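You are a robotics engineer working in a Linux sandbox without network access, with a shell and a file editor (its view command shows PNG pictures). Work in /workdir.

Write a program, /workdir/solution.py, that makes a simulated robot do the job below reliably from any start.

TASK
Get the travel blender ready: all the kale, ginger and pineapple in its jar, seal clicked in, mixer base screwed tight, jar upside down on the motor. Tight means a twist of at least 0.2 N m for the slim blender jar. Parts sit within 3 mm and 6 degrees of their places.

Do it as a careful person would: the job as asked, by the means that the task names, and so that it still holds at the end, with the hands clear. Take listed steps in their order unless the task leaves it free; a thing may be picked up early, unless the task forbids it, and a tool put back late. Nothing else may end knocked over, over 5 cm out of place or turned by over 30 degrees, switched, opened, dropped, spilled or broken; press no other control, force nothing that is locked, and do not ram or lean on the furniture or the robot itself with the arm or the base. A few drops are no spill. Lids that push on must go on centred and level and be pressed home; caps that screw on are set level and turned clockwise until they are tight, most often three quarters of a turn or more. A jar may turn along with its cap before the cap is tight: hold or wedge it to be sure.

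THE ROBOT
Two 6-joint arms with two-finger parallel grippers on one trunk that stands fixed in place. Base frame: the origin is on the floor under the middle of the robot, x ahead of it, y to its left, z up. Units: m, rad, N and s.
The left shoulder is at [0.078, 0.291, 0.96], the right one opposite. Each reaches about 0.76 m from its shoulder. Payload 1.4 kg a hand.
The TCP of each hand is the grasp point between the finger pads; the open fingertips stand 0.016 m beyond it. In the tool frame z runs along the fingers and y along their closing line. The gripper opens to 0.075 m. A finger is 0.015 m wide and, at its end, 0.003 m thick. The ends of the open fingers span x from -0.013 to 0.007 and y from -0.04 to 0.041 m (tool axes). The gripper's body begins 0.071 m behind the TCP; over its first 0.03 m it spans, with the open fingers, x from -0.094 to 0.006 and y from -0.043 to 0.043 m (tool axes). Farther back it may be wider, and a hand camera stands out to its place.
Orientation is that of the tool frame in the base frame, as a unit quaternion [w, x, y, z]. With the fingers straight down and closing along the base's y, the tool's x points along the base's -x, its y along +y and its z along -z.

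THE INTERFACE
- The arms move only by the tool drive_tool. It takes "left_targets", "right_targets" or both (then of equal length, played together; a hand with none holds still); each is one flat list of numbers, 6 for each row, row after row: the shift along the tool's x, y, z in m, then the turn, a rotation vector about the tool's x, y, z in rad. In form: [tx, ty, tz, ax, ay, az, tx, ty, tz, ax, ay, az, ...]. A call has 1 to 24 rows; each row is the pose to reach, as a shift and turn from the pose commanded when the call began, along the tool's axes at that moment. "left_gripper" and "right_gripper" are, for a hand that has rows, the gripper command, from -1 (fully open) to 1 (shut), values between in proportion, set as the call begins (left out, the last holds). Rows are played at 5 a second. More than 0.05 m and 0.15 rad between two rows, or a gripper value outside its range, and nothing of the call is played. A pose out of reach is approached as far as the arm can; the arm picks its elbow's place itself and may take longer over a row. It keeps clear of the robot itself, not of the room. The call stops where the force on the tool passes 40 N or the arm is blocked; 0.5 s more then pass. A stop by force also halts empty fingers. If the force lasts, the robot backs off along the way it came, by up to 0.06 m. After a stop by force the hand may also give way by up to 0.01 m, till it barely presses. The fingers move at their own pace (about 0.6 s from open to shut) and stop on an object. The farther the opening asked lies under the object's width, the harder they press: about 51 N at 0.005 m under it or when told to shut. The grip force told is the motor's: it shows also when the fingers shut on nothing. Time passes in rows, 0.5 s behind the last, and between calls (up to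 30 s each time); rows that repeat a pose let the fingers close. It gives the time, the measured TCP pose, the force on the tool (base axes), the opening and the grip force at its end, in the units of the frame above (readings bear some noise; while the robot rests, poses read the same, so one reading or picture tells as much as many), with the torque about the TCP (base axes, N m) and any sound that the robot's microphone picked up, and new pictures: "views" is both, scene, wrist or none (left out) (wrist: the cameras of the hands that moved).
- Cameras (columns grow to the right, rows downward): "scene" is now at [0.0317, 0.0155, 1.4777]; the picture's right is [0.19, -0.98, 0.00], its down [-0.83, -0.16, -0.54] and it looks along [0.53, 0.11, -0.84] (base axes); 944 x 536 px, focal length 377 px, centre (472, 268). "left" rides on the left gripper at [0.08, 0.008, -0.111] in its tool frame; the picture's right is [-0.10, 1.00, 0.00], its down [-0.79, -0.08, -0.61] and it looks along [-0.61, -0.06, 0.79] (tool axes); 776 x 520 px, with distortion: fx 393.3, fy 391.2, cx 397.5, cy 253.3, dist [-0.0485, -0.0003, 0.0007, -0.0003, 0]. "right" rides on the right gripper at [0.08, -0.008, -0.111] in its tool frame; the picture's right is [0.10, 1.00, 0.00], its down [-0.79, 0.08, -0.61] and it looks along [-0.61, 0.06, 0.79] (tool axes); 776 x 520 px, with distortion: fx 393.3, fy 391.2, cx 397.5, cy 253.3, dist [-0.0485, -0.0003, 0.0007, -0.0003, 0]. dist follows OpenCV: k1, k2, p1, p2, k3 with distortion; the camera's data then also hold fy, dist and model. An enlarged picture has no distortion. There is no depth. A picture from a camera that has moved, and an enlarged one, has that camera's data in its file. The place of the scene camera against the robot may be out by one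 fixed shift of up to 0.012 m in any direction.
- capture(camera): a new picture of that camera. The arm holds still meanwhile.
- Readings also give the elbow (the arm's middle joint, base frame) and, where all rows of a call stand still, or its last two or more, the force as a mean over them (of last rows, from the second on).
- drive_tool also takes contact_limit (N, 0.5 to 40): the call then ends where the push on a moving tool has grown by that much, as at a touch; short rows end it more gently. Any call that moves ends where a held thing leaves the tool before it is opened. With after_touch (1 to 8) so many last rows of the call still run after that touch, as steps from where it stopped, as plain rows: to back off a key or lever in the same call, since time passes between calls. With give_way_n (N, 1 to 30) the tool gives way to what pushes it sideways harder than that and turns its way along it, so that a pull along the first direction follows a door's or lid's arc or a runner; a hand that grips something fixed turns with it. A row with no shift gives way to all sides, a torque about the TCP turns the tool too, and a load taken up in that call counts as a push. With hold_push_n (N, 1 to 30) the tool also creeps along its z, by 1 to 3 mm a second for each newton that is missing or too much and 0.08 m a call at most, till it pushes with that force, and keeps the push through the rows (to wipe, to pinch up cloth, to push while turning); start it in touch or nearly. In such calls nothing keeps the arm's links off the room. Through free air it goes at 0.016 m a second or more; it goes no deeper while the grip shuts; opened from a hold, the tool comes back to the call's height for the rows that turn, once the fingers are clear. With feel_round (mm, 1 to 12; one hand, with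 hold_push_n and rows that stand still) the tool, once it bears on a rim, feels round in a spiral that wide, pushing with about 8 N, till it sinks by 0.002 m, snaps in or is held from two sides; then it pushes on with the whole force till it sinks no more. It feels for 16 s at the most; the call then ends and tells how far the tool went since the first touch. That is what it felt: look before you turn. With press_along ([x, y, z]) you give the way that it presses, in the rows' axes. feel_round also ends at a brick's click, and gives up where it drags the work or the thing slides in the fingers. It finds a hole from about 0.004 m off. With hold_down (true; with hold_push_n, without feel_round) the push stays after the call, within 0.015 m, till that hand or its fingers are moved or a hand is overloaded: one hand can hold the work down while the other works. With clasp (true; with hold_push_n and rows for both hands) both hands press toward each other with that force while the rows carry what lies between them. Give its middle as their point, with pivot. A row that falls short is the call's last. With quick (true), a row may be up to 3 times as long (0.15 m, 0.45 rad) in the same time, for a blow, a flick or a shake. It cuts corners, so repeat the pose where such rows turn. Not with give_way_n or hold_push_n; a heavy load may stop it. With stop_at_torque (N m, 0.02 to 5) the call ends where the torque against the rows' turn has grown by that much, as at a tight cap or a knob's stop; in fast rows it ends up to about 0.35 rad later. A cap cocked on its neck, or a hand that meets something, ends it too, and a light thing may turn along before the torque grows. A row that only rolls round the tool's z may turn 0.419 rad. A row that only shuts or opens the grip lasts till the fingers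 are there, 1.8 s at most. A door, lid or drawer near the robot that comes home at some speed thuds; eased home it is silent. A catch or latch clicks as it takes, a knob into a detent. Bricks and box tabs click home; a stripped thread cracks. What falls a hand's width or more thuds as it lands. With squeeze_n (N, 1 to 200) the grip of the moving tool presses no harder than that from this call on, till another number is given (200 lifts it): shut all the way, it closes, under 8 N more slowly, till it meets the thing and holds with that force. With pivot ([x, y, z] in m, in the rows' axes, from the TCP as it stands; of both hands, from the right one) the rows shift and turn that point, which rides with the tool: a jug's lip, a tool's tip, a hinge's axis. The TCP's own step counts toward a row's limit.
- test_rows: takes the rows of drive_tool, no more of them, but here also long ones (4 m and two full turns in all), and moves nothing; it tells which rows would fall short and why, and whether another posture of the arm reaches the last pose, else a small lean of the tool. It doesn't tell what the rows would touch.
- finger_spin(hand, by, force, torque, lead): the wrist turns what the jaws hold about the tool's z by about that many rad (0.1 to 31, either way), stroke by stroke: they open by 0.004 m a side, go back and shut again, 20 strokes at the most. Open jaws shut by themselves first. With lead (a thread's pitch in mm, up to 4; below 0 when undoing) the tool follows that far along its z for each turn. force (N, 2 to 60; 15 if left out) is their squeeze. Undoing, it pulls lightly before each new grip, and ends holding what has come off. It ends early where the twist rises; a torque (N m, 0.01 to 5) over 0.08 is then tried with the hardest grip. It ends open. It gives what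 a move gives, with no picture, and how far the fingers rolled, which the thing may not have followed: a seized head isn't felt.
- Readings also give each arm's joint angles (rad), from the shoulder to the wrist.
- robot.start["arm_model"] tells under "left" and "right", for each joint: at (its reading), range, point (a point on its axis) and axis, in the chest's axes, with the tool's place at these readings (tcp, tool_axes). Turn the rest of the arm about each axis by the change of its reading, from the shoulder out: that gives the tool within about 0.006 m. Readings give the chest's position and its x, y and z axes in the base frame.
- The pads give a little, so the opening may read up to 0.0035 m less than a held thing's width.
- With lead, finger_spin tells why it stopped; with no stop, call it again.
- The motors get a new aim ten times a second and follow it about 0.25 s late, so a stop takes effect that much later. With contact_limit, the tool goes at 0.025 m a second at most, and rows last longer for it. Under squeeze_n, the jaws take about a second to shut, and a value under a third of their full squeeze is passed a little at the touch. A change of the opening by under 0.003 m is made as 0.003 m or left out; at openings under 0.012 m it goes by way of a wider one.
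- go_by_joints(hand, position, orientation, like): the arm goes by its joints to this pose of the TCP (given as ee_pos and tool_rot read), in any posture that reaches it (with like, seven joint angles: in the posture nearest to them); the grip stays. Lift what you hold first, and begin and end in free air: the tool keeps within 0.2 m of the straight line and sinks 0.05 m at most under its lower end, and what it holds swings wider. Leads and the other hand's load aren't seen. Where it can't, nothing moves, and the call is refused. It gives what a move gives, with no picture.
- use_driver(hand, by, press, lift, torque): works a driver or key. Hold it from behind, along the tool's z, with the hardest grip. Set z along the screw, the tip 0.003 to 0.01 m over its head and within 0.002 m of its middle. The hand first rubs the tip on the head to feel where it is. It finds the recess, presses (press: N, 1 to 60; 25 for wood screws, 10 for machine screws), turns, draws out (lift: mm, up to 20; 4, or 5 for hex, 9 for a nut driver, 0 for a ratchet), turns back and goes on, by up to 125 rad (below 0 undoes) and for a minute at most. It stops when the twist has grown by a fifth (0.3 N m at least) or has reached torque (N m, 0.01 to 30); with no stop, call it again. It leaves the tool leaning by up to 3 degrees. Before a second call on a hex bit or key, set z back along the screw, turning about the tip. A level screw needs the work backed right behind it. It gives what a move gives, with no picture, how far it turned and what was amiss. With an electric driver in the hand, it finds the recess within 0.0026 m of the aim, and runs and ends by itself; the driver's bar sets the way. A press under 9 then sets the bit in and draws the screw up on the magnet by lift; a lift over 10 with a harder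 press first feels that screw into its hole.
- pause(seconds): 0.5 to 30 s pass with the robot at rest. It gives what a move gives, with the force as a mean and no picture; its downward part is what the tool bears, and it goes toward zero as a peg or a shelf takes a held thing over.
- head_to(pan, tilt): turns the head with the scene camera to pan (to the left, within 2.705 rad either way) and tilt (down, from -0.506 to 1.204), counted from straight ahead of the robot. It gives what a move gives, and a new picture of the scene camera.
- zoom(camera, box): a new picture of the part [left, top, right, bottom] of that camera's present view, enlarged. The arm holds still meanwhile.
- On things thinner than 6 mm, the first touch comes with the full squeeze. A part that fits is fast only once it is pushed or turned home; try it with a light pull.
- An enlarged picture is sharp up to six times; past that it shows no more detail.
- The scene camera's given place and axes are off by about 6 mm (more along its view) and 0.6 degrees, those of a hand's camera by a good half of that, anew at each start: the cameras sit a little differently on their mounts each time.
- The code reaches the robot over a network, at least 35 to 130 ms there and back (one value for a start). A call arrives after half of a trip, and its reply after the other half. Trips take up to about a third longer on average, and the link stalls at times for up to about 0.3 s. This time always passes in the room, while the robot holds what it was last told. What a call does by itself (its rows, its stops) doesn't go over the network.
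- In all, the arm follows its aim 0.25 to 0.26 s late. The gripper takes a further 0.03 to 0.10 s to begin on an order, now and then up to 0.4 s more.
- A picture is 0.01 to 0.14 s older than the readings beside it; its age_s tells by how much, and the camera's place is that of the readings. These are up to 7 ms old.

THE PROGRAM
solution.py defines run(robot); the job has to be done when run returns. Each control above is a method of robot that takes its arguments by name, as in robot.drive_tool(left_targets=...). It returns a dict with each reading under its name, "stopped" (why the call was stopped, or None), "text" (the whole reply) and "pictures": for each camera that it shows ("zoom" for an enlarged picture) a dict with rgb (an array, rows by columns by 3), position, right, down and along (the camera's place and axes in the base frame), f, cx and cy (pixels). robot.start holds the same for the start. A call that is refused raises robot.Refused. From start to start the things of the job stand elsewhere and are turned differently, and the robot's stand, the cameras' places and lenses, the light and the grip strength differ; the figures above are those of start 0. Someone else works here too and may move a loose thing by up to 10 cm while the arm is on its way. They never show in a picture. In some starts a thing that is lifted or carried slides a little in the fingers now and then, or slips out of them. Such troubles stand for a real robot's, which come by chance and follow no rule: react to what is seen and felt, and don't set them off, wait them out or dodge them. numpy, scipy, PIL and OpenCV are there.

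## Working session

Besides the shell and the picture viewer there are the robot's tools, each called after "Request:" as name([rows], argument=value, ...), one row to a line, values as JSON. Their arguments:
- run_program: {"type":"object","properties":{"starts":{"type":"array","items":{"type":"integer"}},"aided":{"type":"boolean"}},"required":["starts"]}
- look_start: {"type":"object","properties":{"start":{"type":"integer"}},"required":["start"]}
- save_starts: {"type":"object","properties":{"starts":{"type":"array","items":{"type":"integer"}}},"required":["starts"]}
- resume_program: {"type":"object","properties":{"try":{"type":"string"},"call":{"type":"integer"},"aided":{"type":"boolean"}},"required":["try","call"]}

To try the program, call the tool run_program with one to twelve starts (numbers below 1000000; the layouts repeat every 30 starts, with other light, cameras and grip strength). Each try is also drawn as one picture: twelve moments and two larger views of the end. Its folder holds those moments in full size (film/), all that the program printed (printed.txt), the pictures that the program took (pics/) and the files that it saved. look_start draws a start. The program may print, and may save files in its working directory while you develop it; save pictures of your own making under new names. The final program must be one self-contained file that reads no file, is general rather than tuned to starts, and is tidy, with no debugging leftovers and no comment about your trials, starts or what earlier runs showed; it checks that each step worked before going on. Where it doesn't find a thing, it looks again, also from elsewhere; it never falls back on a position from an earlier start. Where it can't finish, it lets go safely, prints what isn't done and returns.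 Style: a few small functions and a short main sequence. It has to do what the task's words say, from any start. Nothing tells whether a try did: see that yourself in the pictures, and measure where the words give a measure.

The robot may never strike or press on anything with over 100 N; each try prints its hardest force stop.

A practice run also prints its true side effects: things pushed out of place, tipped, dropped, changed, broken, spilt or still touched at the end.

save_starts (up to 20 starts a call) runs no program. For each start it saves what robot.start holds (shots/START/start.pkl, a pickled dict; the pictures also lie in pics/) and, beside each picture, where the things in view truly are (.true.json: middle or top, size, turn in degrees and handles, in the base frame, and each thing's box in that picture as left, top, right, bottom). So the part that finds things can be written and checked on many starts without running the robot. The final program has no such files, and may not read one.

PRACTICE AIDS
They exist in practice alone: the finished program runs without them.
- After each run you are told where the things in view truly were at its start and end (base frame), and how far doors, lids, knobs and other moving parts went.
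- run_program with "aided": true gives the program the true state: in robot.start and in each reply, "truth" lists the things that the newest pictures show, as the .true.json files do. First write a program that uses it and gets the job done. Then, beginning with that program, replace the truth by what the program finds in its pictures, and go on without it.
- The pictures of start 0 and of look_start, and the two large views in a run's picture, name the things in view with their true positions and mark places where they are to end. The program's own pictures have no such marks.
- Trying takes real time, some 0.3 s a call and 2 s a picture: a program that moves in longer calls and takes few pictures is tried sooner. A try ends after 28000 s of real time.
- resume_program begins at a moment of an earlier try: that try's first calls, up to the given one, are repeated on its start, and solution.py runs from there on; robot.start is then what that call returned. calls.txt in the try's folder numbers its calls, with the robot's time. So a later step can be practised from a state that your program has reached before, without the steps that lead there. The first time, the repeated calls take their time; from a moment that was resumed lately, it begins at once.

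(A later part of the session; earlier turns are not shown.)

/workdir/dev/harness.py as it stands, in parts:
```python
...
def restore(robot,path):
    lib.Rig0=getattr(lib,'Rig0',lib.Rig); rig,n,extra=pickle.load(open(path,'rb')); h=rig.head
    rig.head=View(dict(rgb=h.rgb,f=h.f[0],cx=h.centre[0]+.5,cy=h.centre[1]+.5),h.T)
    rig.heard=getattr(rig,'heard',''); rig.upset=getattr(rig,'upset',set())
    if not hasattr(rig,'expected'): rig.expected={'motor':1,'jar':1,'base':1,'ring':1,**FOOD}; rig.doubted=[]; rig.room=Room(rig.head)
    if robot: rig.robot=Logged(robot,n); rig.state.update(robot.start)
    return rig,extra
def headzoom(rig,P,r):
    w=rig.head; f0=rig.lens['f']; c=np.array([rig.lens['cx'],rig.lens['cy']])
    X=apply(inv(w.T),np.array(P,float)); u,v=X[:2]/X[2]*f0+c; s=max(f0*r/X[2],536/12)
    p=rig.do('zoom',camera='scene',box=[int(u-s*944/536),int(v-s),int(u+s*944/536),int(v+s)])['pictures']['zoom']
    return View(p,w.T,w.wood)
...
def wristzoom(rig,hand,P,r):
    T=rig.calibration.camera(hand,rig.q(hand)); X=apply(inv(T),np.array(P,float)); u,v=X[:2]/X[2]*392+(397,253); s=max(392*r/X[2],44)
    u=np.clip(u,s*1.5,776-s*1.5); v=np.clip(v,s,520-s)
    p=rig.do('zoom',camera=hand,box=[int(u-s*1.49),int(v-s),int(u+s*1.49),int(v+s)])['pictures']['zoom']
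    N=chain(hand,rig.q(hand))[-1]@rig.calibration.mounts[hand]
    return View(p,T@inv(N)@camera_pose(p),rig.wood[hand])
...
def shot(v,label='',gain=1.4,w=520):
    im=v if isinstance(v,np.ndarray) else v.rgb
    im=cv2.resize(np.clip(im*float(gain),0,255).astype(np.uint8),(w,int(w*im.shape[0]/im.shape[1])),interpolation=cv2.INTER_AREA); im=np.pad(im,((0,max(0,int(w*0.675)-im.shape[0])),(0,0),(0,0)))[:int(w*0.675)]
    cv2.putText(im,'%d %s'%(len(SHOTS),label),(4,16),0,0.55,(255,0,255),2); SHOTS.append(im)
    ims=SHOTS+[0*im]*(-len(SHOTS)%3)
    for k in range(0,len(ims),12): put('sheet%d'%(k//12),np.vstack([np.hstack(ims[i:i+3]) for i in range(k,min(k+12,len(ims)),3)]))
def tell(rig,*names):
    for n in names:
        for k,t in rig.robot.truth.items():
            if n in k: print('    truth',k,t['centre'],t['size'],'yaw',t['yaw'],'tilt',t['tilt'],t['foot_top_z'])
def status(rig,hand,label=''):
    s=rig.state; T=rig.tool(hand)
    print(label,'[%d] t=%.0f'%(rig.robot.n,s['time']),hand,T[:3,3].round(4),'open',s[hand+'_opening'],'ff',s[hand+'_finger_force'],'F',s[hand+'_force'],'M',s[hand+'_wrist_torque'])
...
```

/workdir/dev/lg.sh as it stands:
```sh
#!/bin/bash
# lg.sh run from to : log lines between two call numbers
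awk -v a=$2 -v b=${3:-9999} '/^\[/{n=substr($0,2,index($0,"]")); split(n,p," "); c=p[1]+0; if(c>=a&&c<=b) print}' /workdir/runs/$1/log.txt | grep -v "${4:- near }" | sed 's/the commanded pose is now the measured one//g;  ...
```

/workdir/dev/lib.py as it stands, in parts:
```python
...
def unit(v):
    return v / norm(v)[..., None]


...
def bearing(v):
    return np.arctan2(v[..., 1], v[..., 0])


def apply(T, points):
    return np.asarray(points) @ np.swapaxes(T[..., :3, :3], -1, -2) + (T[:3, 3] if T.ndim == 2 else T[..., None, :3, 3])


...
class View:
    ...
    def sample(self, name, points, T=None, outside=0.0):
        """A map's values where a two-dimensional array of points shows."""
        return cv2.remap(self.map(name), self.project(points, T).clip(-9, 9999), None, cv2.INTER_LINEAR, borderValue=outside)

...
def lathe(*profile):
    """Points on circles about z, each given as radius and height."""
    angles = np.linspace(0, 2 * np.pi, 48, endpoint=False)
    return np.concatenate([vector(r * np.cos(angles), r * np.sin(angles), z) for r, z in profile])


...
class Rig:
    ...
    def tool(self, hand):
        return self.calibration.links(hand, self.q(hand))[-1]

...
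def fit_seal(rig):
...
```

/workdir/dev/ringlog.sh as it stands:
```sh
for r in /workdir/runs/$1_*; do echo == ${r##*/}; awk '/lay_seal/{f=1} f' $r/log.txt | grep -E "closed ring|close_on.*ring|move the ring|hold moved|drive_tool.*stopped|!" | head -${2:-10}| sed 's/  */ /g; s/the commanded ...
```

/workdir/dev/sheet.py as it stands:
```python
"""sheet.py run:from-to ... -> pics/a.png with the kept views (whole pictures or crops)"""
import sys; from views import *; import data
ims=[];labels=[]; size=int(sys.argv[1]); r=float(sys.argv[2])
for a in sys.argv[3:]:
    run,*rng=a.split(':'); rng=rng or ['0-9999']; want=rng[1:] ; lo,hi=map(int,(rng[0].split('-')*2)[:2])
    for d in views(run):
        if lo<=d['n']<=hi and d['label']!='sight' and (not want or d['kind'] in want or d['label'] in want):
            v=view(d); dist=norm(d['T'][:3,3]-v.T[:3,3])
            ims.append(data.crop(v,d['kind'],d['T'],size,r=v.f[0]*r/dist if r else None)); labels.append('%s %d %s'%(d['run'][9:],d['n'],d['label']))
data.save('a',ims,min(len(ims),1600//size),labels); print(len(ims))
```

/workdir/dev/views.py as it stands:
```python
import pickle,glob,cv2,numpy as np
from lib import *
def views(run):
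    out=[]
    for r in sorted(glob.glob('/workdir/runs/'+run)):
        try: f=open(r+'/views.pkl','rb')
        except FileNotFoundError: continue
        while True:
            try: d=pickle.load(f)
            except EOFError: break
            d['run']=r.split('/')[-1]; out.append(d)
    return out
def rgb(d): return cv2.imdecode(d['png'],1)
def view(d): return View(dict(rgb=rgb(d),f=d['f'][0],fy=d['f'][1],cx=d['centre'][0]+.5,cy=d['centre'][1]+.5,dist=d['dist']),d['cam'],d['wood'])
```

Request:
run_program(starts=[151,181,211,150,158,171,133], aided=true)

```text
start 151: the program ran to its end; ended at 196 s after 145 calls; force stops 0; side effects: none; picture: runs/054_start151/film.png
truly, at the start (base frame, m): small mixer base middle [0.476, -0.107, 0.758], turned -106.0 degrees; pineapple cube middle [0.281, 0.048, 0.752], turned -73.0 degrees; pineapple cube middle [0.462, 0.0, 0.752], turned -144.0 degrees; pineapple cube middle [0.535, 0.245, 0.752], turned 115.0 degrees; ginger nub middle [0.464, 0.261, 0.751], turned -83.0 degrees; kale wad middle [0.422, 0.088, 0.752], turned 57.0 degrees; kale wad middle [0.357, 0.022, 0.752], turned 75.0 degrees; kale wad middle [0.441, 0.314, 0.752], turned 129.0 degrees; seal ring middle [0.735, -0.055, 0.757], turned -45.0 degrees; slim blender jar middle [0.609, 0.024, 0.817], turned 110.0 degrees; ginger shot pack middle [0.244, 0.477, 0.758], turned 43.0 degrees; green mailer right lid wing middle [0.151, 0.541, 0.741], turned to 0.0 degrees (shut 90.0, open 0.0); green mailer lid middle [0.083, 0.606, 0.741], turned to -0.0 degrees (shut 90.0, open 0.0); green mailer tuck flap middle [0.134, 0.657, 0.741], turned to 0.0 degrees (shut 90.0, open 0.0); green mailer back wall middle [0.03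, 0.553, 0.741], turned to -0.0 degrees (shut 90.0, open 0.0); leaflet middle [0.257, 0.78, 0.873], turned -45.0 degrees
truly, at the end (base frame, m): small mixer base middle [0.479, -0.109, 0.758], turned -103.0 degrees; pineapple cube middle [0.281, 0.048, 0.752], turned -73.0 degrees; pineapple cube middle [0.462, 0.0, 0.752], turned -144.0 degrees; pineapple cube middle [0.535, 0.245, 0.752], turned 115.0 degrees; ginger nub middle [0.464, 0.261, 0.751], turned -83.0 degrees; kale wad middle [0.422, 0.088, 0.752], turned 57.0 degrees; kale wad middle [0.357, 0.022, 0.752], turned 75.0 degrees; kale wad middle [0.441, 0.314, 0.752], turned 129.0 degrees; seal ring middle [0.479, -0.109, 0.76], turned -149.0 degrees; slim blender jar middle [0.609, 0.024, 0.817], turned 110.0 degrees
truly, parts that move: green mailer right lid wing turns from 90 (shut) to 0 (open) degrees: 0 at the start, 0 to 0 on the way, 0 at the end; green mailer lid turns from 90 (shut) to 0 (open) degrees: -0 at the start, -0 to -0 on the way, -0 at the end; green mailer tuck flap turns from 90 (shut) to 0 (open) degrees: 0 at the start, 0 to 0 on the way, 0 at the end; green mailer back wall turns from 90 (shut) to 0 (open) degrees: -0 at the start, -0 to -0 on the way, -0 at the end
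cpu 40 rss 344 MB

start 181: the program ran to its end; ended at 197 s after 142 calls; force stops 0; side effects: none; picture: runs/054_start181/film.png
truly, at the start (base frame, m): small mixer base middle [0.476, -0.107, 0.758], turned -106.0 degrees; pineapple cube middle [0.281, 0.048, 0.752], turned -73.0 degrees; pineapple cube middle [0.462, 0.0, 0.752], turned -144.0 degrees; pineapple cube middle [0.535, 0.245, 0.752], turned 115.0 degrees; ginger nub middle [0.464, 0.261, 0.751], turned -83.0 degrees; kale wad middle [0.422, 0.088, 0.752], turned 57.0 degrees; kale wad middle [0.357, 0.022, 0.752], turned 75.0 degrees; kale wad middle [0.441, 0.314, 0.752], turned 129.0 degrees; seal ring middle [0.735, -0.055, 0.757], turned -45.0 degrees; slim blender jar middle [0.609, 0.024, 0.817], turned 110.0 degrees; ginger shot pack middle [0.244, 0.477, 0.758], turned 43.0 degrees; green mailer right lid wing middle [0.151, 0.541, 0.741], turned to 0.0 degrees (shut 90.0, open 0.0); green mailer lid middle [0.083, 0.606, 0.741], turned to -0.0 degrees (shut 90.0, open 0.0); green mailer tuck flap middle [0.134, 0.657, 0.741], turned to 0.0 degrees (shut 90.0, open 0.0); green mailer back wall middle [0.03, 0.553, 0.741], turned to -0.0 degrees (shut 90.0, open 0.0); leaflet middle [0.257, 0.78, 0.873], turned -45.0 degrees
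truly, at the end (base frame, m): small mixer base middle [0.58, -0.141, 0.758], turned -107.0 degrees; pineapple cube middle [0.281, 0.048, 0.752], turned -73.0 degrees; pineapple cube middle [0.462, 0.0, 0.752], turned -144.0 degrees; pineapple cube middle [0.535, 0.245, 0.752], turned 115.0 degrees; ginger nub middle [0.464, 0.261, 0.751], turned -83.0 degrees; kale wad middle [0.422, 0.088, 0.752], turned 57.0 degrees; kale wad middle [0.357, 0.022, 0.752], turned 75.0 degrees; kale wad middle [0.441, 0.314, 0.752], turned 129.0 degrees; seal ring middle [0.58, -0.141, 0.76], turned -82.0 degrees; slim blender jar middle [0.609, 0.024, 0.817], turned 110.0 degrees
truly, parts that move: green mailer right lid wing turns from 90 (shut) to 0 (open) degrees: 0 at the start, 0 to 0 on the way, 0 at the end; green mailer lid turns from 90 (shut) to 0 (open) degrees: -0 at the start, -0 to -0 on the way, -0 at the end; green mailer tuck flap turns from 90 (shut) to 0 (open) degrees: 0 at the start, 0 to 0 on the way, 0 at the end; green mailer back wall turns from 90 (shut) to 0 (open) degrees: -0 at the start, -0 to -0 on the way, -0 at the end
cpu 40 rss 344 MB

start 211: the program ran to its end; ended at 184 s after 134 calls; force stops 0; side effects: none; picture: runs/054_start211/film.png
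truly, at the start (base frame, m): small mixer base middle [0.476, -0.107, 0.758], turned -106.0 degrees; pineapple cube middle [0.281, 0.048, 0.752], turned -73.0 degrees; pineapple cube middle [0.462, 0.0, 0.752], turned -144.0 degrees; pineapple cube middle [0.535, 0.245, 0.752], turned 115.0 degrees; ginger nub middle [0.464, 0.261, 0.751], turned -83.0 degrees; kale wad middle [0.422, 0.088, 0.752], turned 57.0 degrees; kale wad middle [0.357, 0.022, 0.752], turned 75.0 degrees; kale wad middle [0.441, 0.314, 0.752], turned 129.0 degrees; seal ring middle [0.735, -0.055, 0.757], turned -45.0 degrees; slim blender jar middle [0.609, 0.024, 0.817], turned 110.0 degrees; ginger shot pack middle [0.244, 0.477, 0.758], turned 43.0 degrees; green mailer right lid wing middle [0.151, 0.541, 0.741], turned to 0.0 degrees (shut 90.0, open 0.0); green mailer lid middle [0.083, 0.606, 0.741], turned to -0.0 degrees (shut 90.0, open 0.0); green mailer tuck flap middle [0.134, 0.657, 0.741], turned to 0.0 degrees (shut 90.0, open 0.0); green mailer back wall middle [0.03, 0.553, 0.741], turned to -0.0 degrees (shut 90.0, open 0.0); leaflet middle [0.257, 0.78, 0.873], turned -45.0 degrees
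truly, at the end (base frame, m): small mixer base middle [0.475, -0.104, 0.758], turned -102.0 degrees; pineapple cube middle [0.281, 0.048, 0.752], turned -73.0 degrees; pineapple cube middle [0.462, 0.0, 0.752], turned -144.0 degrees; pineapple cube middle [0.535, 0.245, 0.752], turned 115.0 degrees; ginger nub middle [0.464, 0.261, 0.751], turned -83.0 degrees; kale wad middle [0.422, 0.088, 0.752], turned 57.0 degrees; kale wad middle [0.357, 0.022, 0.752], turned 75.0 degrees; kale wad middle [0.441, 0.314, 0.752], turned 129.0 degrees; seal ring middle [0.475, -0.104, 0.76], turned -65.0 degrees; slim blender jar middle [0.609, 0.024, 0.817], turned 110.0 degrees
truly, parts that move: green mailer right lid wing turns from 90 (shut) to 0 (open) degrees: 0 at the start, 0 to 0 on the way, 0 at the end; green mailer lid turns from 90 (shut) to 0 (open) degrees: -0 at the start, -0 to -0 on the way, -0 at the end; green mailer tuck flap turns from 90 (shut) to 0 (open) degrees: 0 at the start, 0 to 0 on the way, 0 at the end; green mailer back wall turns from 90 (shut) to 0 (open) degrees: -0 at the start, -0 to -0 on the way, -0 at the end
cpu 40 rss 333 MB

start 150: the program ran to its end; ended at 230 s after 166 calls; force stops 0; side effects: none; picture: runs/054_start150/film.png
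truly, at the start (base frame, m): small mixer base middle [0.503, -0.086, 0.758], turned 124.0 degrees; pineapple cube middle [0.374, 0.366, 0.752], turned 120.0 degrees; pineapple cube middle [0.477, 0.26, 0.752], turned 31.0 degrees; pineapple cube middle [0.412, -0.046, 0.752], turned 93.0 degrees; ginger nub middle [0.382, 0.032, 0.751], turned -90.0 degrees; kale wad middle [0.469, 0.066, 0.752], turned 38.0 degrees; kale wad middle [0.346, -0.004, 0.752], turned 98.0 degrees; kale wad middle [0.294, 0.064, 0.752], turned 127.0 degrees; seal ring middle [0.714, -0.105, 0.757], turned -28.0 degrees; slim blender jar middle [0.678, 0.04, 0.817], turned 115.0 degrees; small chopping board middle [0.339, 0.219, 0.746], turned -45.0 degrees; travel blender motor middle [0.548, 0.138, 0.791], turned -45.0 degrees; ginger shot pack middle [0.244, 0.477, 0.758], turned 43.0 degrees
truly, at the end (base frame, m): small mixer base middle [0.279, 0.226, 0.77], turned -161.0 degrees; pineapple cube middle [0.374, 0.366, 0.752], turned 120.0 degrees; pineapple cube middle [0.477, 0.26, 0.752], turned 31.0 degrees; pineapple cube middle [0.412, -0.046, 0.752], turned 93.0 degrees; ginger nub middle [0.382, 0.032, 0.751], turned -90.0 degrees; kale wad middle [0.469, 0.066, 0.752], turned 38.0 degrees; kale wad middle [0.346, -0.004, 0.752], turned 98.0 degrees; kale wad middle [0.294, 0.064, 0.752], turned 127.0 degrees; seal ring middle [0.279, 0.226, 0.772], turned 43.0 degrees; slim blender jar middle [0.678, 0.04, 0.817], turned 115.0 degrees
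truly, parts that move: green mailer right lid wing turns from 90 (shut) to 0 (open) degrees: 0 at the start, 0 to 0 on the way, 0 at the end; green mailer back wall turns from 90 (shut) to 0 (open) degrees: -0 at the start, -0 to -0 on the way, -0 at the end; green mailer right inner wall turns from 90 (shut) to 0 (open) degrees: 0 at the start, 0 to 0 on the way, 0 at the end; green mailer right wall top turns from 90 (shut) to 0 (open) degrees: 0 at the start, 0 to 0 on the way, 0 at the end; green mailer right outer wall turns from 90 (shut) to 0 (open) degrees: 0 at the start, 0 to 0 on the way, 0 at the end
cpu 46 rss 341 MB

start 158: the program ran to its end; ended at 362 s after 225 calls; force stops 0; side effects: none; picture: runs/054_start158/film.png
truly, at the start (base frame, m): small mixer base middle [0.496, 0.317, 0.758], turned 173.0 degrees; pineapple cube middle [0.247, 0.262, 0.764], turned -69.0 degrees; pineapple cube middle [0.291, 0.086, 0.752], turned 70.0 degrees; pineapple cube middle [0.392, -0.012, 0.752], turned -41.0 degrees; ginger nub middle [0.528, 0.015, 0.751], turned 43.0 degrees; kale wad middle [0.245, 0.426, 0.752], turned 100.0 degrees; kale wad middle [0.394, 0.326, 0.752], turned -92.0 degrees; kale wad middle [0.363, 0.245, 0.764], turned -68.0 degrees; seal ring middle [0.689, -0.046, 0.757], turned -12.0 degrees; slim blender jar middle [0.614, 0.207, 0.817], turned 135.0 degrees; small chopping board middle [0.313, 0.241, 0.746], turned -48.0 degrees; travel blender motor middle [0.513, 0.173, 0.791], turned -45.0 degrees; leaflet middle [0.684, 0.361, 0.873], turned -44.0 degrees
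truly, at the end (base frame, m): small mixer base middle [0.493, 0.311, 0.758], turned 173.0 degrees; pineapple cube middle [0.247, 0.262, 0.764], turned -69.0 degrees; pineapple cube middle [0.291, 0.086, 0.752], turned 70.0 degrees; pineapple cube middle [0.392, -0.012, 0.752], turned -41.0 degrees; ginger nub middle [0.528, 0.015, 0.751], turned 43.0 degrees; kale wad middle [0.245, 0.426, 0.752], turned 100.0 degrees; kale wad middle [0.394, 0.326, 0.752], turned -92.0 degrees; kale wad middle [0.363, 0.245, 0.764], turned -68.0 degrees; seal ring middle [0.493, 0.311, 0.76], turned 16.0 degrees; slim blender jar middle [0.614, 0.207, 0.817], turned 135.0 degrees
  ! fit_seal call 141 the seal did not click
cpu 61 rss 345 MB

start 171: the program ran to its end; ended at 186 s after 135 calls; force stops 0; side effects: none; picture: runs/054_start171/film.png
truly, at the start (base frame, m): small mixer base middle [0.495, -0.145, 0.758], turned -73.0 degrees; pineapple cube middle [0.369, -0.072, 0.752], turned 154.0 degrees; pineapple cube middle [0.406, 0.24, 0.752], turned 123.0 degrees; pineapple cube middle [0.561, 0.164, 0.752], turned -173.0 degrees; ginger nub middle [0.53, -0.049, 0.751], turned 47.0 degrees; kale wad middle [0.292, 0.317, 0.752], turned -45.0 degrees; kale wad middle [0.425, -0.002, 0.752], turned 177.0 degrees; kale wad middle [0.289, 0.002, 0.752], turned 12.0 degrees; seal ring middle [0.73, -0.124, 0.757], turned -20.0 degrees; slim blender jar middle [0.657, -0.007, 0.817], turned 105.0 degrees; small chopping board middle [0.339, 0.148, 0.746], turned -45.0 degrees; travel blender motor middle [0.548, 0.067, 0.791], turned -45.0 degrees; ginger shot pack middle [0.244, 0.407, 0.758], turned 43.0 degrees
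truly, at the end (base frame, m): small mixer base middle [0.495, -0.145, 0.758], turned -70.0 degrees; pineapple cube middle [0.369, -0.072, 0.752], turned 154.0 degrees; pineapple cube middle [0.406, 0.24, 0.752], turned 123.0 degrees; pineapple cube middle [0.561, 0.164, 0.752], turned -173.0 degrees; ginger nub middle [0.53, -0.049, 0.751], turned 47.0 degrees; kale wad middle [0.292, 0.317, 0.752], turned -45.0 degrees; kale wad middle [0.425, -0.002, 0.752], turned 177.0 degrees; kale wad middle [0.289, 0.002, 0.752], turned 12.0 degrees; seal ring middle [0.495, -0.145, 0.76], turned -48.0 degrees; slim blender jar middle [0.657, -0.007, 0.817], turned 105.0 degrees
cpu 40 rss 344 MB

start 133: the program ran to its end; ended at 197 s after 145 calls; force stops 0; side effects: none; picture: runs/054_start133/film.png
truly, at the start (base frame, m): small mixer base middle [0.336, -0.385, 0.758], turned -93.0 degrees; pineapple cube middle [0.305, -0.195, 0.752], turned -109.0 degrees; pineapple cube middle [0.399, -0.19, 0.752], turned -77.0 degrees; pineapple cube middle [0.324, -0.099, 0.752], turned 47.0 degrees; ginger nub middle [0.57, -0.144, 0.751], turned -146.0 degrees; kale wad middle [0.582, -0.019, 0.752], turned -126.0 degrees; kale wad middle [0.522, 0.115, 0.752], turned -136.0 degrees; kale wad middle [0.389, -0.308, 0.752], turned 116.0 degrees; seal ring middle [0.504, -0.54, 0.757], turned -65.0 degrees; slim blender jar middle [0.568, -0.406, 0.817], turned 104.0 degrees; small chopping board middle [0.445, -0.035, 0.746], turned -90.0 degrees; travel blender motor middle [0.535, -0.24, 0.791], turned -90.0 degrees; green mailer right inner wall middle [0.386, 0.253, 0.741], turned to 0.0 degrees (shut 90.0, open 0.0); green mailer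 right wall top middle [0.386, 0.28, 0.741], turned to 0.0 degrees (shut 90.0, open 0.0); drying rest middle [0.504, -0.54, 0.747], turned -65.0 degrees; green mailer right front ear middle [0.311, 0.313, 0.741], turned to -0.0 degrees (shut 90.0, open 0.0)
truly, at the end (base frame, m): small mixer base middle [0.337, -0.384, 0.758], turned -98.0 degrees; pineapple cube middle [0.305, -0.195, 0.752], turned -109.0 degrees; pineapple cube middle [0.399, -0.19, 0.752], turned -77.0 degrees; pineapple cube middle [0.324, -0.099, 0.752], turned 47.0 degrees; ginger nub middle [0.57, -0.144, 0.751], turned -146.0 degrees; kale wad middle [0.582, -0.019, 0.752], turned -126.0 degrees; kale wad middle [0.522, 0.115, 0.752], turned -136.0 degrees; kale wad middle [0.389, -0.308, 0.752], turned 116.0 degrees; seal ring middle [0.337, -0.384, 0.76], turned -155.0 degrees; slim blender jar middle [0.568, -0.406, 0.817], turned 104.0 degrees
truly, parts that move: green mailer right inner wall turns from 90 (shut) to 0 (open) degrees: 0 at the start, 0 to 0 on the way, 0 at the end; green mailer right wall top turns from 90 (shut) to 0 (open) degrees: 0 at the start, 0 to 0 on the way, 0 at the end; green mailer right front ear turns from 90 (shut) to 0 (open) degrees: -0 at the start, -0 to -0 on the way, -0 at the end; green mailer right outer wall turns from 90 (shut) to 0 (open) degrees: 0 at the start, 0 to 0 on the way, 0 at the end; green mailer right back ear turns from 90 (shut) to 0 (open) degrees: 0 at the start, 0 to 0 on the way, 0 at the end; green mailer front wall turns from 90 (shut) to 0 (open) degrees: 0 at the start, 0 to 0 on the way, 0 at the end
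cpu 40 rss 370 MB
```

```bash
cd /workdir/dev && for r in ../runs/054_*; do echo == $r; grep -E "closed ring|plan (move|look)|fit ring|bring_base|hold moved|drive_tool.*stopped|!" $r/log.txt | sed 's/  */ /g; s/the commanded.*//' | cut -c1-130 | head -12; done; ./lg.sh 054_start158 80 145 | cut -c1-170; python3 sheet.py 300 0.05 054_start158:80-230 048_start164:100-260 | tail -1
```

```text
== ../runs/054_start133
[ 56 92s] plan look at the ring 1.06
[ 60 102s] fit ring 0.89 moved [ 1.2 0.1 -0. 0.8 -1.4 -1.2] err [-5. 2. -1.]
[ 60 102s] fit ring 0.89 moved [ 1.5 0.2 -0. -3.9 4.3 6.1] err [-4. 2. -1.]
[ 60 102s] fit ring 0.44 moved [ 0.3 -0.5 -0. -0.5 0.2 1. ] err [ 4. -8. -14.]
[ 60 102s] plan move the ring 0.97
[ 63 107s] fit ring 0.84 moved [ 0. 0. 0. 0.4 -0. -1.4] err [-4. 2. -1.]
[ 73 118s] closed ring [ 0.7 -0.5 0.4] [0.4 0.1 0.1] 0.0053 tilt 0.00
[ 80 122s] hold moved 2.1 before err [-2. -0. 1.] after err [-1. 2. 0.]
== ../runs/054_start150
[ 56 87s] bring_base base@[ 0.504 -0.084 0.74 ] 
[ 56 87s] plan move the base 0.93
[ 77 120s] plan look at the ring 0.96
[ 81 130s] fit ring 0.86 moved [-0.3 0.5 0. 0.4 -0.2 -0.2] err [-0. 2. 0.]
[ 81 130s] fit ring 0.86 moved [-0.1 0.9 -0. -6.7 0.9 7.3] err [-0. 2. 0.]
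[ 81 130s] fit ring 0.41 moved [-0.4 -1.2 0. -0.9 -0.2 1.1] err [ 13. -1. -13.]
[ 81 130s] plan move the ring 0.70
[ 84 136s] fit ring 0.83 moved [ 0. 0. 0. 2. 1.3 -1.1] err [ 2. 3. -1.]
[ 90 144s] closed ring [1.2 0.9 0.3] [-2.2 -0.3 -5.3] 0.0047 tilt -0.19
[ 97 150s] hold moved 6.5 before err [ 1. 1. -7.] after err [-2. 1. -2.]
== ../runs/054_start151
[ 56 90s] plan look at the ring 0.92
[ 60 100s] fit ring 0.83 moved [-0.9 0.3 0. 0.2 -0. -0. ] err [-1. 0. 0.]
[ 60 100s] fit ring 0.83 moved [-1. 0.5 0. -7.1 0.5 7.5] err [-1. 0. 1.]
[ 60 100s] fit ring 0.39 moved [-0.2 -1.2 0. -0.9 0. 1.1] err [ 12. -1. -13.]
[ 60 100s] plan move the ring 0.34
[ 63 105s] fit ring 0.86 moved [ 0. 0. 0. 2.3 2.2 -1.1] err [ 1. 2. -1.]
[ 71 115s] closed ring [0.9 0.6 0.5] [2.5 1.5 2.4] 0.0056 tilt -0.58
[ 78 121s] hold moved 5.2 before err [3. 1. 4.] after err [-0. 1. 0.]
== ../runs/054_start158
[ 68 127s] plan look at the ring 0.98
[ 72 134s] fit ring 0.84 moved [-0. 0.4 -0. 1.2 -0. -1.2] err [-1. 1. -1.]
[ 72 134s] fit ring 0.83 moved [-0.7 -0.6 -0. -4.1 0. 4.6] err [ 0. 0. -2.]
[ 72 134s] fit ring 0.69 moved [-2.5 -2.1 -0. -5.6 -0.2 6.2] err [ 5. -0. -8.]
[ 72 134s] plan move the ring 0.44
[ 77 149s] fit ring 0.83 moved [ 0. 0. 0. 0.6 -1.2 -1.1] err [-1. -1. -1.]
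[ 80 155s] closed ring [0.4 0.2 0.4] [ 3.6 -0. 3.3] 0.0057 tilt 0.35
[ 87 162s] hold moved 1.6 before err [ 0. -1. 1.] after err [ 0. -1. 0.]
[141 230s] ! fit_seal call 141 the seal did not click
== ../runs/054_start171
[ 56 87s] plan look at the ring 0.95
[ 60 97s] fit ring 0.88 moved [-0.4 0.4 -0. 1.2 -0.1 -0.7] err [ 1. 2. -0.]
[ 60 97s] fit ring 0.88 moved [-0.4 0.8 -0. -6.1 1.2 6.7] err [ 1. 2. -0.]
[ 60 97s] fit ring 0.42 moved [-0.4 -1.2 0. -0.1 -0.1 0.7] err [ 14. -1. -14.]
[ 60 97s] plan move the ring 0.60
[ 63 104s] fit ring 0.84 moved [ 0. 0. 0. 2.8 -0.5 -1.3] err [ 4. 1. -1.]
[ 67 111s] closed ring [ 0.9 0.2 -0.1] [1.4 0.6 0.2] 0.0061 tilt 0.29
[ 74 114s] hold moved 1.8 before err [ 3. -2. -2.] after err [ 4. -1. -0.]
[ 92 133s] [92] drive_tool {'squeeze_n': 5, 'right_gripper': -0.30666666666666687} -> stopped in row 1 (right hand): the held thin
== ../runs/054_start181
[ 56 89s] plan look at the ring 0.92
[ 60 100s] fit ring 0.82 moved [-1.3 0.9 0. 1.2 0. -0.9] err [-3. 2. -0.]
[ 60 100s] fit ring 0.82 moved [-1.1 1. 0. -5.9 0.5 6.6] err [-3. 2. -0.]
[ 60 100s] fit ring 0.41 moved [ 0.2 -0.1 -0. 1.4 -0.2 -1.2] err [ 12. 1. -16.]
[ 60 100s] plan move the ring 0.34
[ 63 104s] fit ring 0.86 moved [ 0. 0. 0. 3.2 3.4 -1.7] err [ 0. 5. -1.]
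[ 70 114s] closed ring [-0.4 -2.2 0.1] [ 1.5 -1.7 1.7] 0.0056 tilt -0.49
[ 77 118s] hold moved 3.4 before err [2. 4. 3.] after err [ 2. 2. -0.]
== ../runs/054_start211
[ 56 87s] plan look at the ring 0.92
[ 60 98s] fit ring 0.82 moved [-0.9 0.4 0. 0.6 -0.1 -0.3] err [-1. 1. 0.]
[ 60 98s] fit ring 0.82 moved [-0.8 0.4 -0. -6.6 0.4 7.2] err [-1. 1. 0.]
[ 60 98s] fit ring 0.40 moved [ 0.2 -1.2 0. 0.5 -0.2 -0.2] err [ 13. -0. -15.]
[ 60 98s] plan move the ring 0.34
[ 63 102s] fit ring 0.85 moved [ 0. 0. 0. 2.4 2.2 -1.1] err [ 1. 3. -1.]
[ 69 111s] closed ring [0.4 1.2 0.5] [2.3 1.4 3.1] 0.0052 tilt -0.58
[ 76 116s] hold moved 3.4 before err [-2. 2. -1.] after err [-0. 1. 0.]
[ 80 155s] closed ring [0.4 0.2 0.4] [ 3.6 -0. 3.3] 0.0057 tilt 0.35
[ 82 156s] in hand ring err [-1. -5. 3.] open 0.0057 11.2
[ 85 162s] fit base 0.52 moved [ 0. 0. 0. -1. 1. 0.] err [-2. 0. 1.]
[ 87 162s] fit 0.41 [-1. 0.1 2.2 1.4 0.1 0.6]
[ 87 162s] fit 0.40 [-1.4 0.1 1.5 0.2 0.2 2.7]
[ 87 162s] fit 0.38 [-2.3 -0.2 1.2 -1.4 0.7 5.9]
[ 87 162s] hold ring [0.41 0.92 0.91 0.87]
[ 87 162s] hold moved 1.6 before err [ 0. -1. 1.] after err [ 0. -1. 0.]
[ 94 171s] in hand ring err [-0. -1. 0.] open 0.0057 11.8
[ 97 173s] truth seal ring [0.493, 0.313, 0.761] [0.054, 0.052, 0.004] yaw 19.0 tilt 0 [0.759, 0.763]
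[ 97 173s] truth small mixer base [0.493, 0.313, 0.758] [0.06, 0.06, 0.036] yaw 174.0 tilt 0 [0.74, 0.776]
[ 97 173s] press_seal 
[ 97 173s] plan press the seal in 1.00
[100 176s] fit base 0.84 moved [ 0. 0. 0. -3.6 -4.5 0. ] err [-2. -0. 1.]
[101 176s] sweep_rim left base@[0.487 0.313 0.74 ] 
[114 192s] truth seal ring [0.492, 0.312, 0.761] [0.054, 0.052, 0.004] yaw 14.0 tilt 0 [0.759, 0.763]
[114 192s] truth small mixer base [0.492, 0.311, 0.758] [0.06, 0.06, 0.036] yaw 170.0 tilt 0 [0.74, 0.776]
[114 192s] sweep_rim left base@[0.487 0.313 0.74 ] 
[126 208s] truth seal ring [0.493, 0.312, 0.761] [0.054, 0.052, 0.004] yaw 14.0 tilt 0 [0.759, 0.763]
[126 208s] truth small mixer base [0.493, 0.311, 0.758] [0.06, 0.06, 0.036] yaw 170.0 tilt 0 [0.74, 0.776]
[129 210s] fit base 0.85 moved [ 0. 0. 0. 0.5 -2.1 0. ] err [-2. -0. 1.]
[141 230s] fit base 0.86 moved [ 0. 0. 0. -0.1 -0.4 0. ] err [-2. -1. 1.]
[141 230s] ! fit_seal call 141 the seal did not click
[141 230s] Trying again, since the seal did not click.
[141 230s] free_hands 
[143 237s] survey 
31
```

View /workdir/pics/a.png

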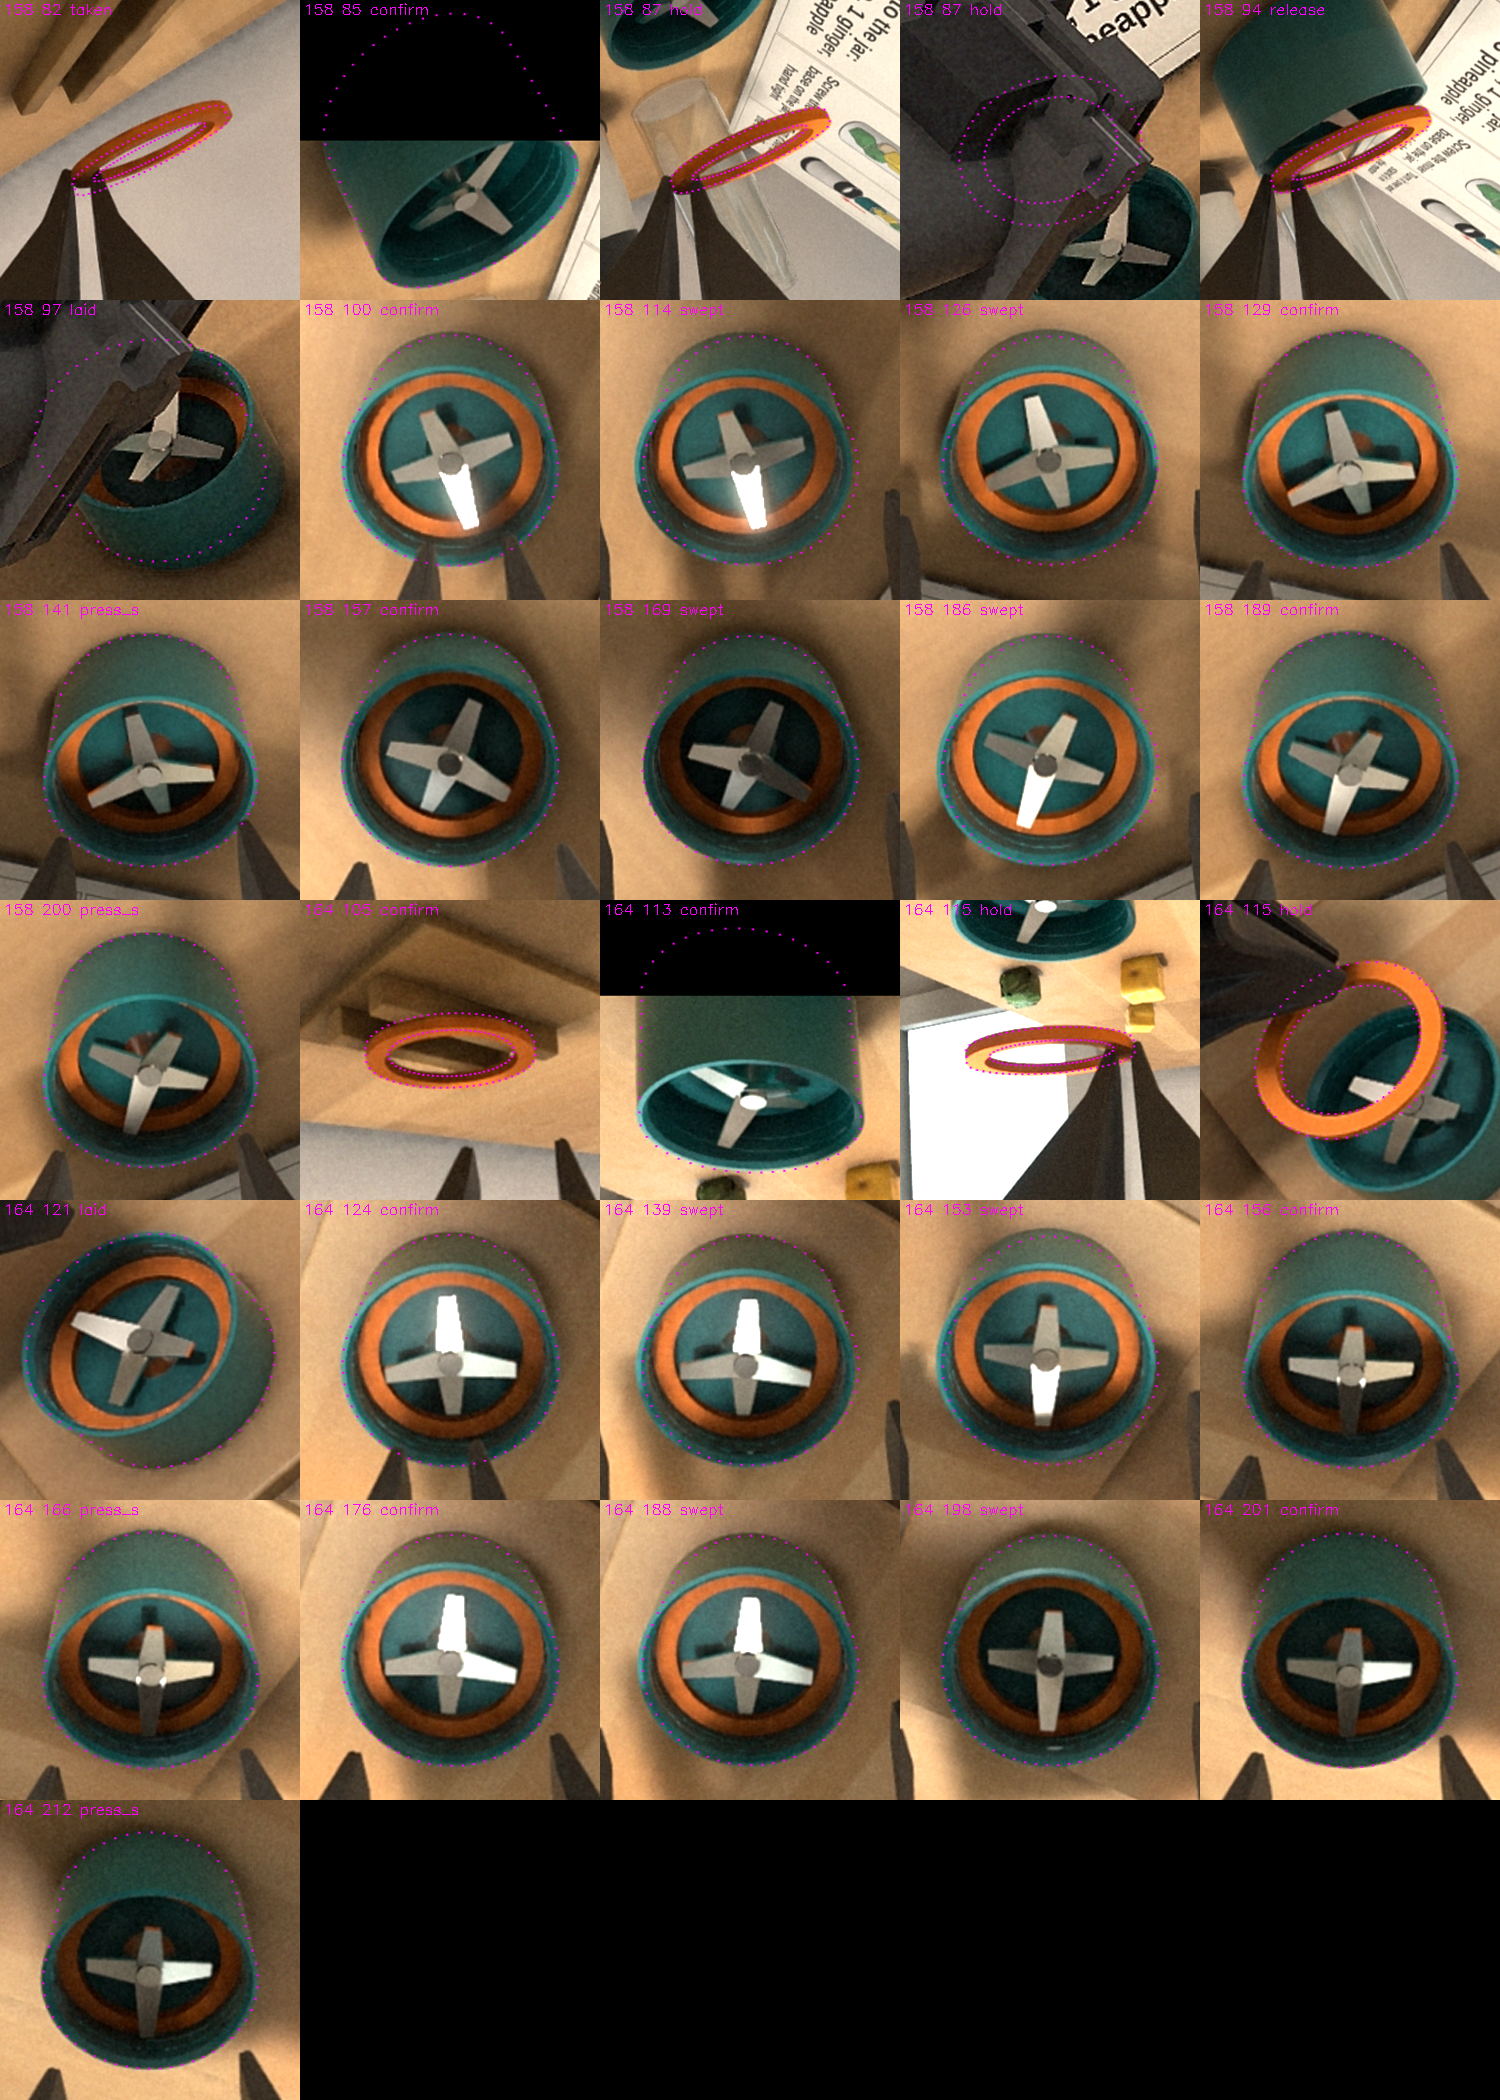

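```bash
cd /workdir/dev && sed -n 128,142p ../runs/054_start158/calls.txt | cut -c1-200; grep -E "bring_base|fit base|move the base" ../runs/054_start181/log.txt | head -5; cat > ../solution.py <<'EOF'
import sys; sys.path.insert(0,'/workdir/dev')
from harness import *
def run(robot):
    rig,_=restore(robot,'/workdir/runs/054_start158/fit_seal.pkl'); h='left'
    status(rig,h); T=rig.tool(h); shot(wristzoom(rig,h,apply(T,[0,0,0.008]),0.035),'w'); shot(headzoom(rig,T[:3,3],0.05),'head'); tell(rig,'seal','mixer')
    print(T[:3,:3].round(2))
EOF
```

```text
128 210.6 s capture
129 211.3 s zoom
130 212.8 s drive_tool
131 213.7 s drive_tool
132 214.5 s drive_tool
133 215.3 s drive_tool
134 216.1 s drive_tool
135 216.9 s drive_tool
136 220.0 s drive_tool
137 223.0 s drive_tool
138 226.0 s drive_tool
139 229.0 s drive_tool
140 230.2 s drive_tool
141 230.3 s capture
142 232.6 s pause
[ 75 118s]    fit base 0.70 moved [ 0.   0.   0.  -0.6 -0.2  0. ] err [0. 1. 1.]
[ 87 131s]    fit base 0.88 moved [ 0.   0.   0.  -1.8  2.9  0. ] err [0. 1. 1.]
[119 167s]    fit base 0.94 moved [ 0.   0.   0.   0.5 -0.8  0. ] err [1. 1. 1.]
[129 185s]    fit base 0.27 moved [0.  0.  0.  3.4 6.8 0. ] err [  5.  10. -34.]
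```

Request:
resume_program(try="054_start158", call=138, aided=true)

```text
start 158: the program ran to its end; ended at 227 s after 2 calls; force stops 0; side effects: tb seal is still touched; tb base is still touched; picture: runs/055_start158/film.png
truly, at the start (base frame, m): small mixer base middle [0.496, 0.317, 0.758], turned 173.0 degrees; pineapple cube middle [0.247, 0.262, 0.764], turned -69.0 degrees; pineapple cube middle [0.291, 0.086, 0.752], turned 70.0 degrees; pineapple cube middle [0.392, -0.012, 0.752], turned -41.0 degrees; ginger nub middle [0.528, 0.015, 0.751], turned 43.0 degrees; kale wad middle [0.245, 0.426, 0.752], turned 100.0 degrees; kale wad middle [0.394, 0.326, 0.752], turned -92.0 degrees; kale wad middle [0.363, 0.245, 0.764], turned -68.0 degrees; seal ring middle [0.689, -0.046, 0.757], turned -12.0 degrees; slim blender jar middle [0.614, 0.207, 0.817], turned 135.0 degrees; small chopping board middle [0.313, 0.241, 0.746], turned -48.0 degrees; travel blender motor middle [0.513, 0.173, 0.791], turned -45.0 degrees; leaflet middle [0.684, 0.361, 0.873], turned -44.0 degrees
truly, at the end (base frame, m): small mixer base middle [0.494, 0.311, 0.758], turned 170.0 degrees; pineapple cube middle [0.247, 0.262, 0.764], turned -69.0 degrees; pineapple cube middle [0.291, 0.086, 0.752], turned 70.0 degrees; pineapple cube middle [0.392, -0.012, 0.752], turned -41.0 degrees; ginger nub middle [0.528, 0.015, 0.751], turned 43.0 degrees; kale wad middle [0.245, 0.426, 0.752], turned 100.0 degrees; kale wad middle [0.394, 0.326, 0.752], turned -92.0 degrees; kale wad middle [0.363, 0.245, 0.764], turned -68.0 degrees; seal ring middle [0.494, 0.311, 0.761], turned 14.0 degrees; slim blender jar middle [0.614, 0.207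, 0.817], turned 135.0 degrees; travel blender motor middle [0.513, 0.173, 0.791], turned -45.0 degrees; small chopping board middle [0.313, 0.241, 0.746], turned -48.0 degrees; leaflet middle [0.684, 0.361, 0.873], turned -44.0 degrees; ginger shot pack middle [0.209, 0.513, 0.758], turned 43.0 degrees; drying rest middle [0.688, -0.046, 0.747], turned -12.0 degrees
 [200] t=226 left [0.4856 0.3057 0.7748] open 0.0411 ff 0.1 F [-1.3, 0.2, 16.4] M [-0.08, 0.07, 0.02]
    truth seal ring [0.494, 0.311, 0.761] [0.054, 0.052, 0.004] yaw 14.0 tilt 1 [0.758, 0.764]
    truth small mixer base [0.494, 0.311, 0.758] [0.06, 0.06, 0.036] yaw 170.0 tilt 0 [0.74, 0.776]
[[-0.32 -0.94  0.07]
 [-0.92  0.33  0.21]
 [-0.22  0.   -0.98]]
```

```bash
cd /workdir/dev && python3 sheet.py 300 0.05 054_start181:110-145 | tail -1; python3 -c "
import cv2,numpy as np
a=cv2.imread('/workdir/pics/a.png'); b=cv2.imread('/workdir/runs/055_start158/sheet0.png')[:,:1040]; w=max(a.shape[1],b.shape[1])
cv2.imwrite('/workdir/pics/b.png',np.vstack([np.pad(x,((0,0),(0,w-x.shape[1]),(0,0))) for x in (a,b)]))"; sed -n 119,135p ../runs/054_start181/calls.txt | tr '\n' ';'; ./lg.sh 054_start181 119 145 | cut -c1-150
```

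```text
3
119 168.0 s zoom;120 169.3 s drive_tool;121 170.2 s drive_tool;122 171.0 s drive_tool;123 171.8 s drive_tool;124 174.8 s drive_tool;125 177.9 s drive_tool;126 180.9 s drive_tool;127 183.9 s drive_tool;128 185.2 s drive_tool;129 185.3 s capture;130 187.9 s pause;131 191.9 s drive_tool;132 192.0 s capture;133 192.1 s zoom;134 192.3 s zoom;135 192.4 s zoom;[119 167s] fit base 0.94 moved [ 0. 0. 0. 0.5 -0.8 0. ] err [1. 1. 1.]
[127 181s] [127] drive_tool {'hold_push_n': 22, 'press_along': [0.21749224440221018, 0.003967333236316757, 0.9760539861564429]} -> None heard: snap
[129 185s] fit base 0.27 moved [0. 0. 0. 3.4 6.8 0. ] err [ 5. 10. -34.]
[129 185s] CHECKPOINT fit_seal call 129
[129 185s] free_hands 
[131 188s] [131] drive_tool {} -> None heard: thud
[131 192s] survey 
[136 192s] things plate@[ 0.73 -0.053 0.74 ] rail@[ 0.738 -0.062 0.74 ] rail@[ 0.722 -0.045 0.74 ] motor@[0.546 0.138 0.74 ] jar@[0.605 0.025 0.74 ] b
[136 192s] screw_base 
[136 192s] CHECKPOINT screw_base call 136
[136 192s] free_hands 
[137 197s] survey 
[142 197s] things plate@[ 0.73 -0.053 0.74 ] rail@[ 0.738 -0.062 0.74 ] rail@[ 0.722 -0.045 0.74 ] motor@[0.546 0.138 0.74 ] jar@[0.605 0.025 0.74 ] b
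[142 197s] mount 
[142 197s] CHECKPOINT mount call 142
[142 197s] cpu 40 rss 344 MB
```

View /workdir/pics/b.png

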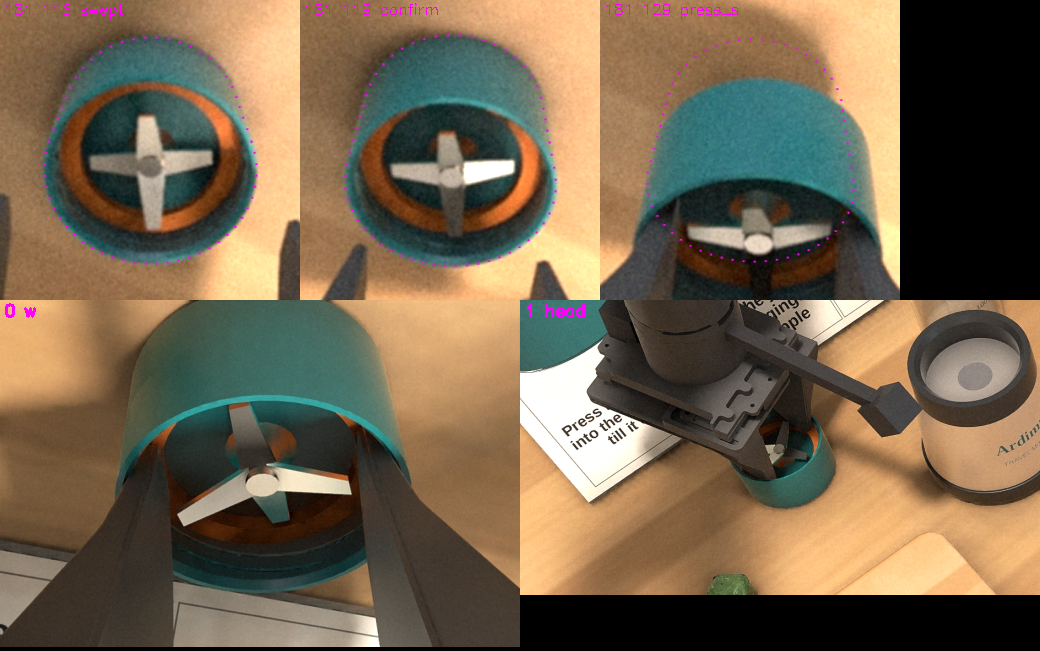

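```bash
cd /workdir/dev && cat > /tmp/t8.py <<'EOF'
import sys; sys.path.insert(0,'/workdir/dev')
from harness import *
import gc,glob
from views import views,view
def blades(v,at,h,name):
    p=lathe(*[(r,h) for r in np.arange(0.006,0.0151,0.0015)])
    s=v.sample('light',(at+p)[None])[0]*name[0]-v.sample('teal',(at+p)[None])[0]*name[1]
    c=np.mean((s-s.mean())*np.exp(4j*bearing(p))); return np.degrees(np.angle(c))/4,abs(c)
R=[]; keys=[(h,n) for h in (0.026,0.029,0.032) for n in ((1,0),(0,1),(1,1))]
for run in sorted(glob.glob('/workdir/runs/04[368]_*')+glob.glob('/workdir/runs/054_*')):
    k=0
    for d in views(run.split('/')[-1]):
        tr=[u for u in d['truth'] or [] if 'mixer' in u['name']]
        if d['kind']=='base' and d['label']=='confirm' and tr:
            ray=unit(d['T'][:3,3]-d['cam'][:3,3]); z=[t[2,2] for t in d['tools'].values()]
            if ray[2]<-0.8 and min(z)<-0.97 and k<2:
                k+=1; v=view(d); R.append([(lambda a:((a[0]-tr[0]['yaw']+45)%90-45,a[1]))(blades(v,d['T'][:3,3],*key)) for key in keys])
    gc.collect()
R=np.array(R); print(len(R))
for k,key in enumerate(keys): print(key,'err',np.percentile(R[:,k,0],[0,5,50,95,100]).round(0),'amp',np.percentile(R[:,k,1],[0,10,50]).round(2))
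EOF
python3 /tmp/t8.py
```

```text
55
(0.026, (1, 0)) err [-25.  -9.  -0.   2.   3.] amp [0.01 0.16 0.21]
(0.026, (0, 1)) err [-39. -14.  -0.   8.  17.] amp [0.   0.04 0.15]
(0.026, (1, 1)) err [-29.  -9.   0.   2.   4.] amp [0.01 0.25 0.38]
(0.029, (1, 0)) err [-21. -11.   0.   2.   2.] amp [0.01 0.16 0.25]
(0.029, (0, 1)) err [-39. -15.   0.   7.  16.] amp [0.   0.07 0.17]
(0.029, (1, 1)) err [-26. -11.   0.   3.   3.] amp [0.01 0.31 0.43]
(0.032, (1, 0)) err [-21. -14.   0.   4.   7.] amp [0.   0.08 0.19]
(0.032, (0, 1)) err [-39. -17.   1.  16.  30.] amp [0.   0.03 0.12]
(0.032, (1, 1)) err [-24. -14.   0.   4.  19.] amp [0.   0.11 0.32]
```

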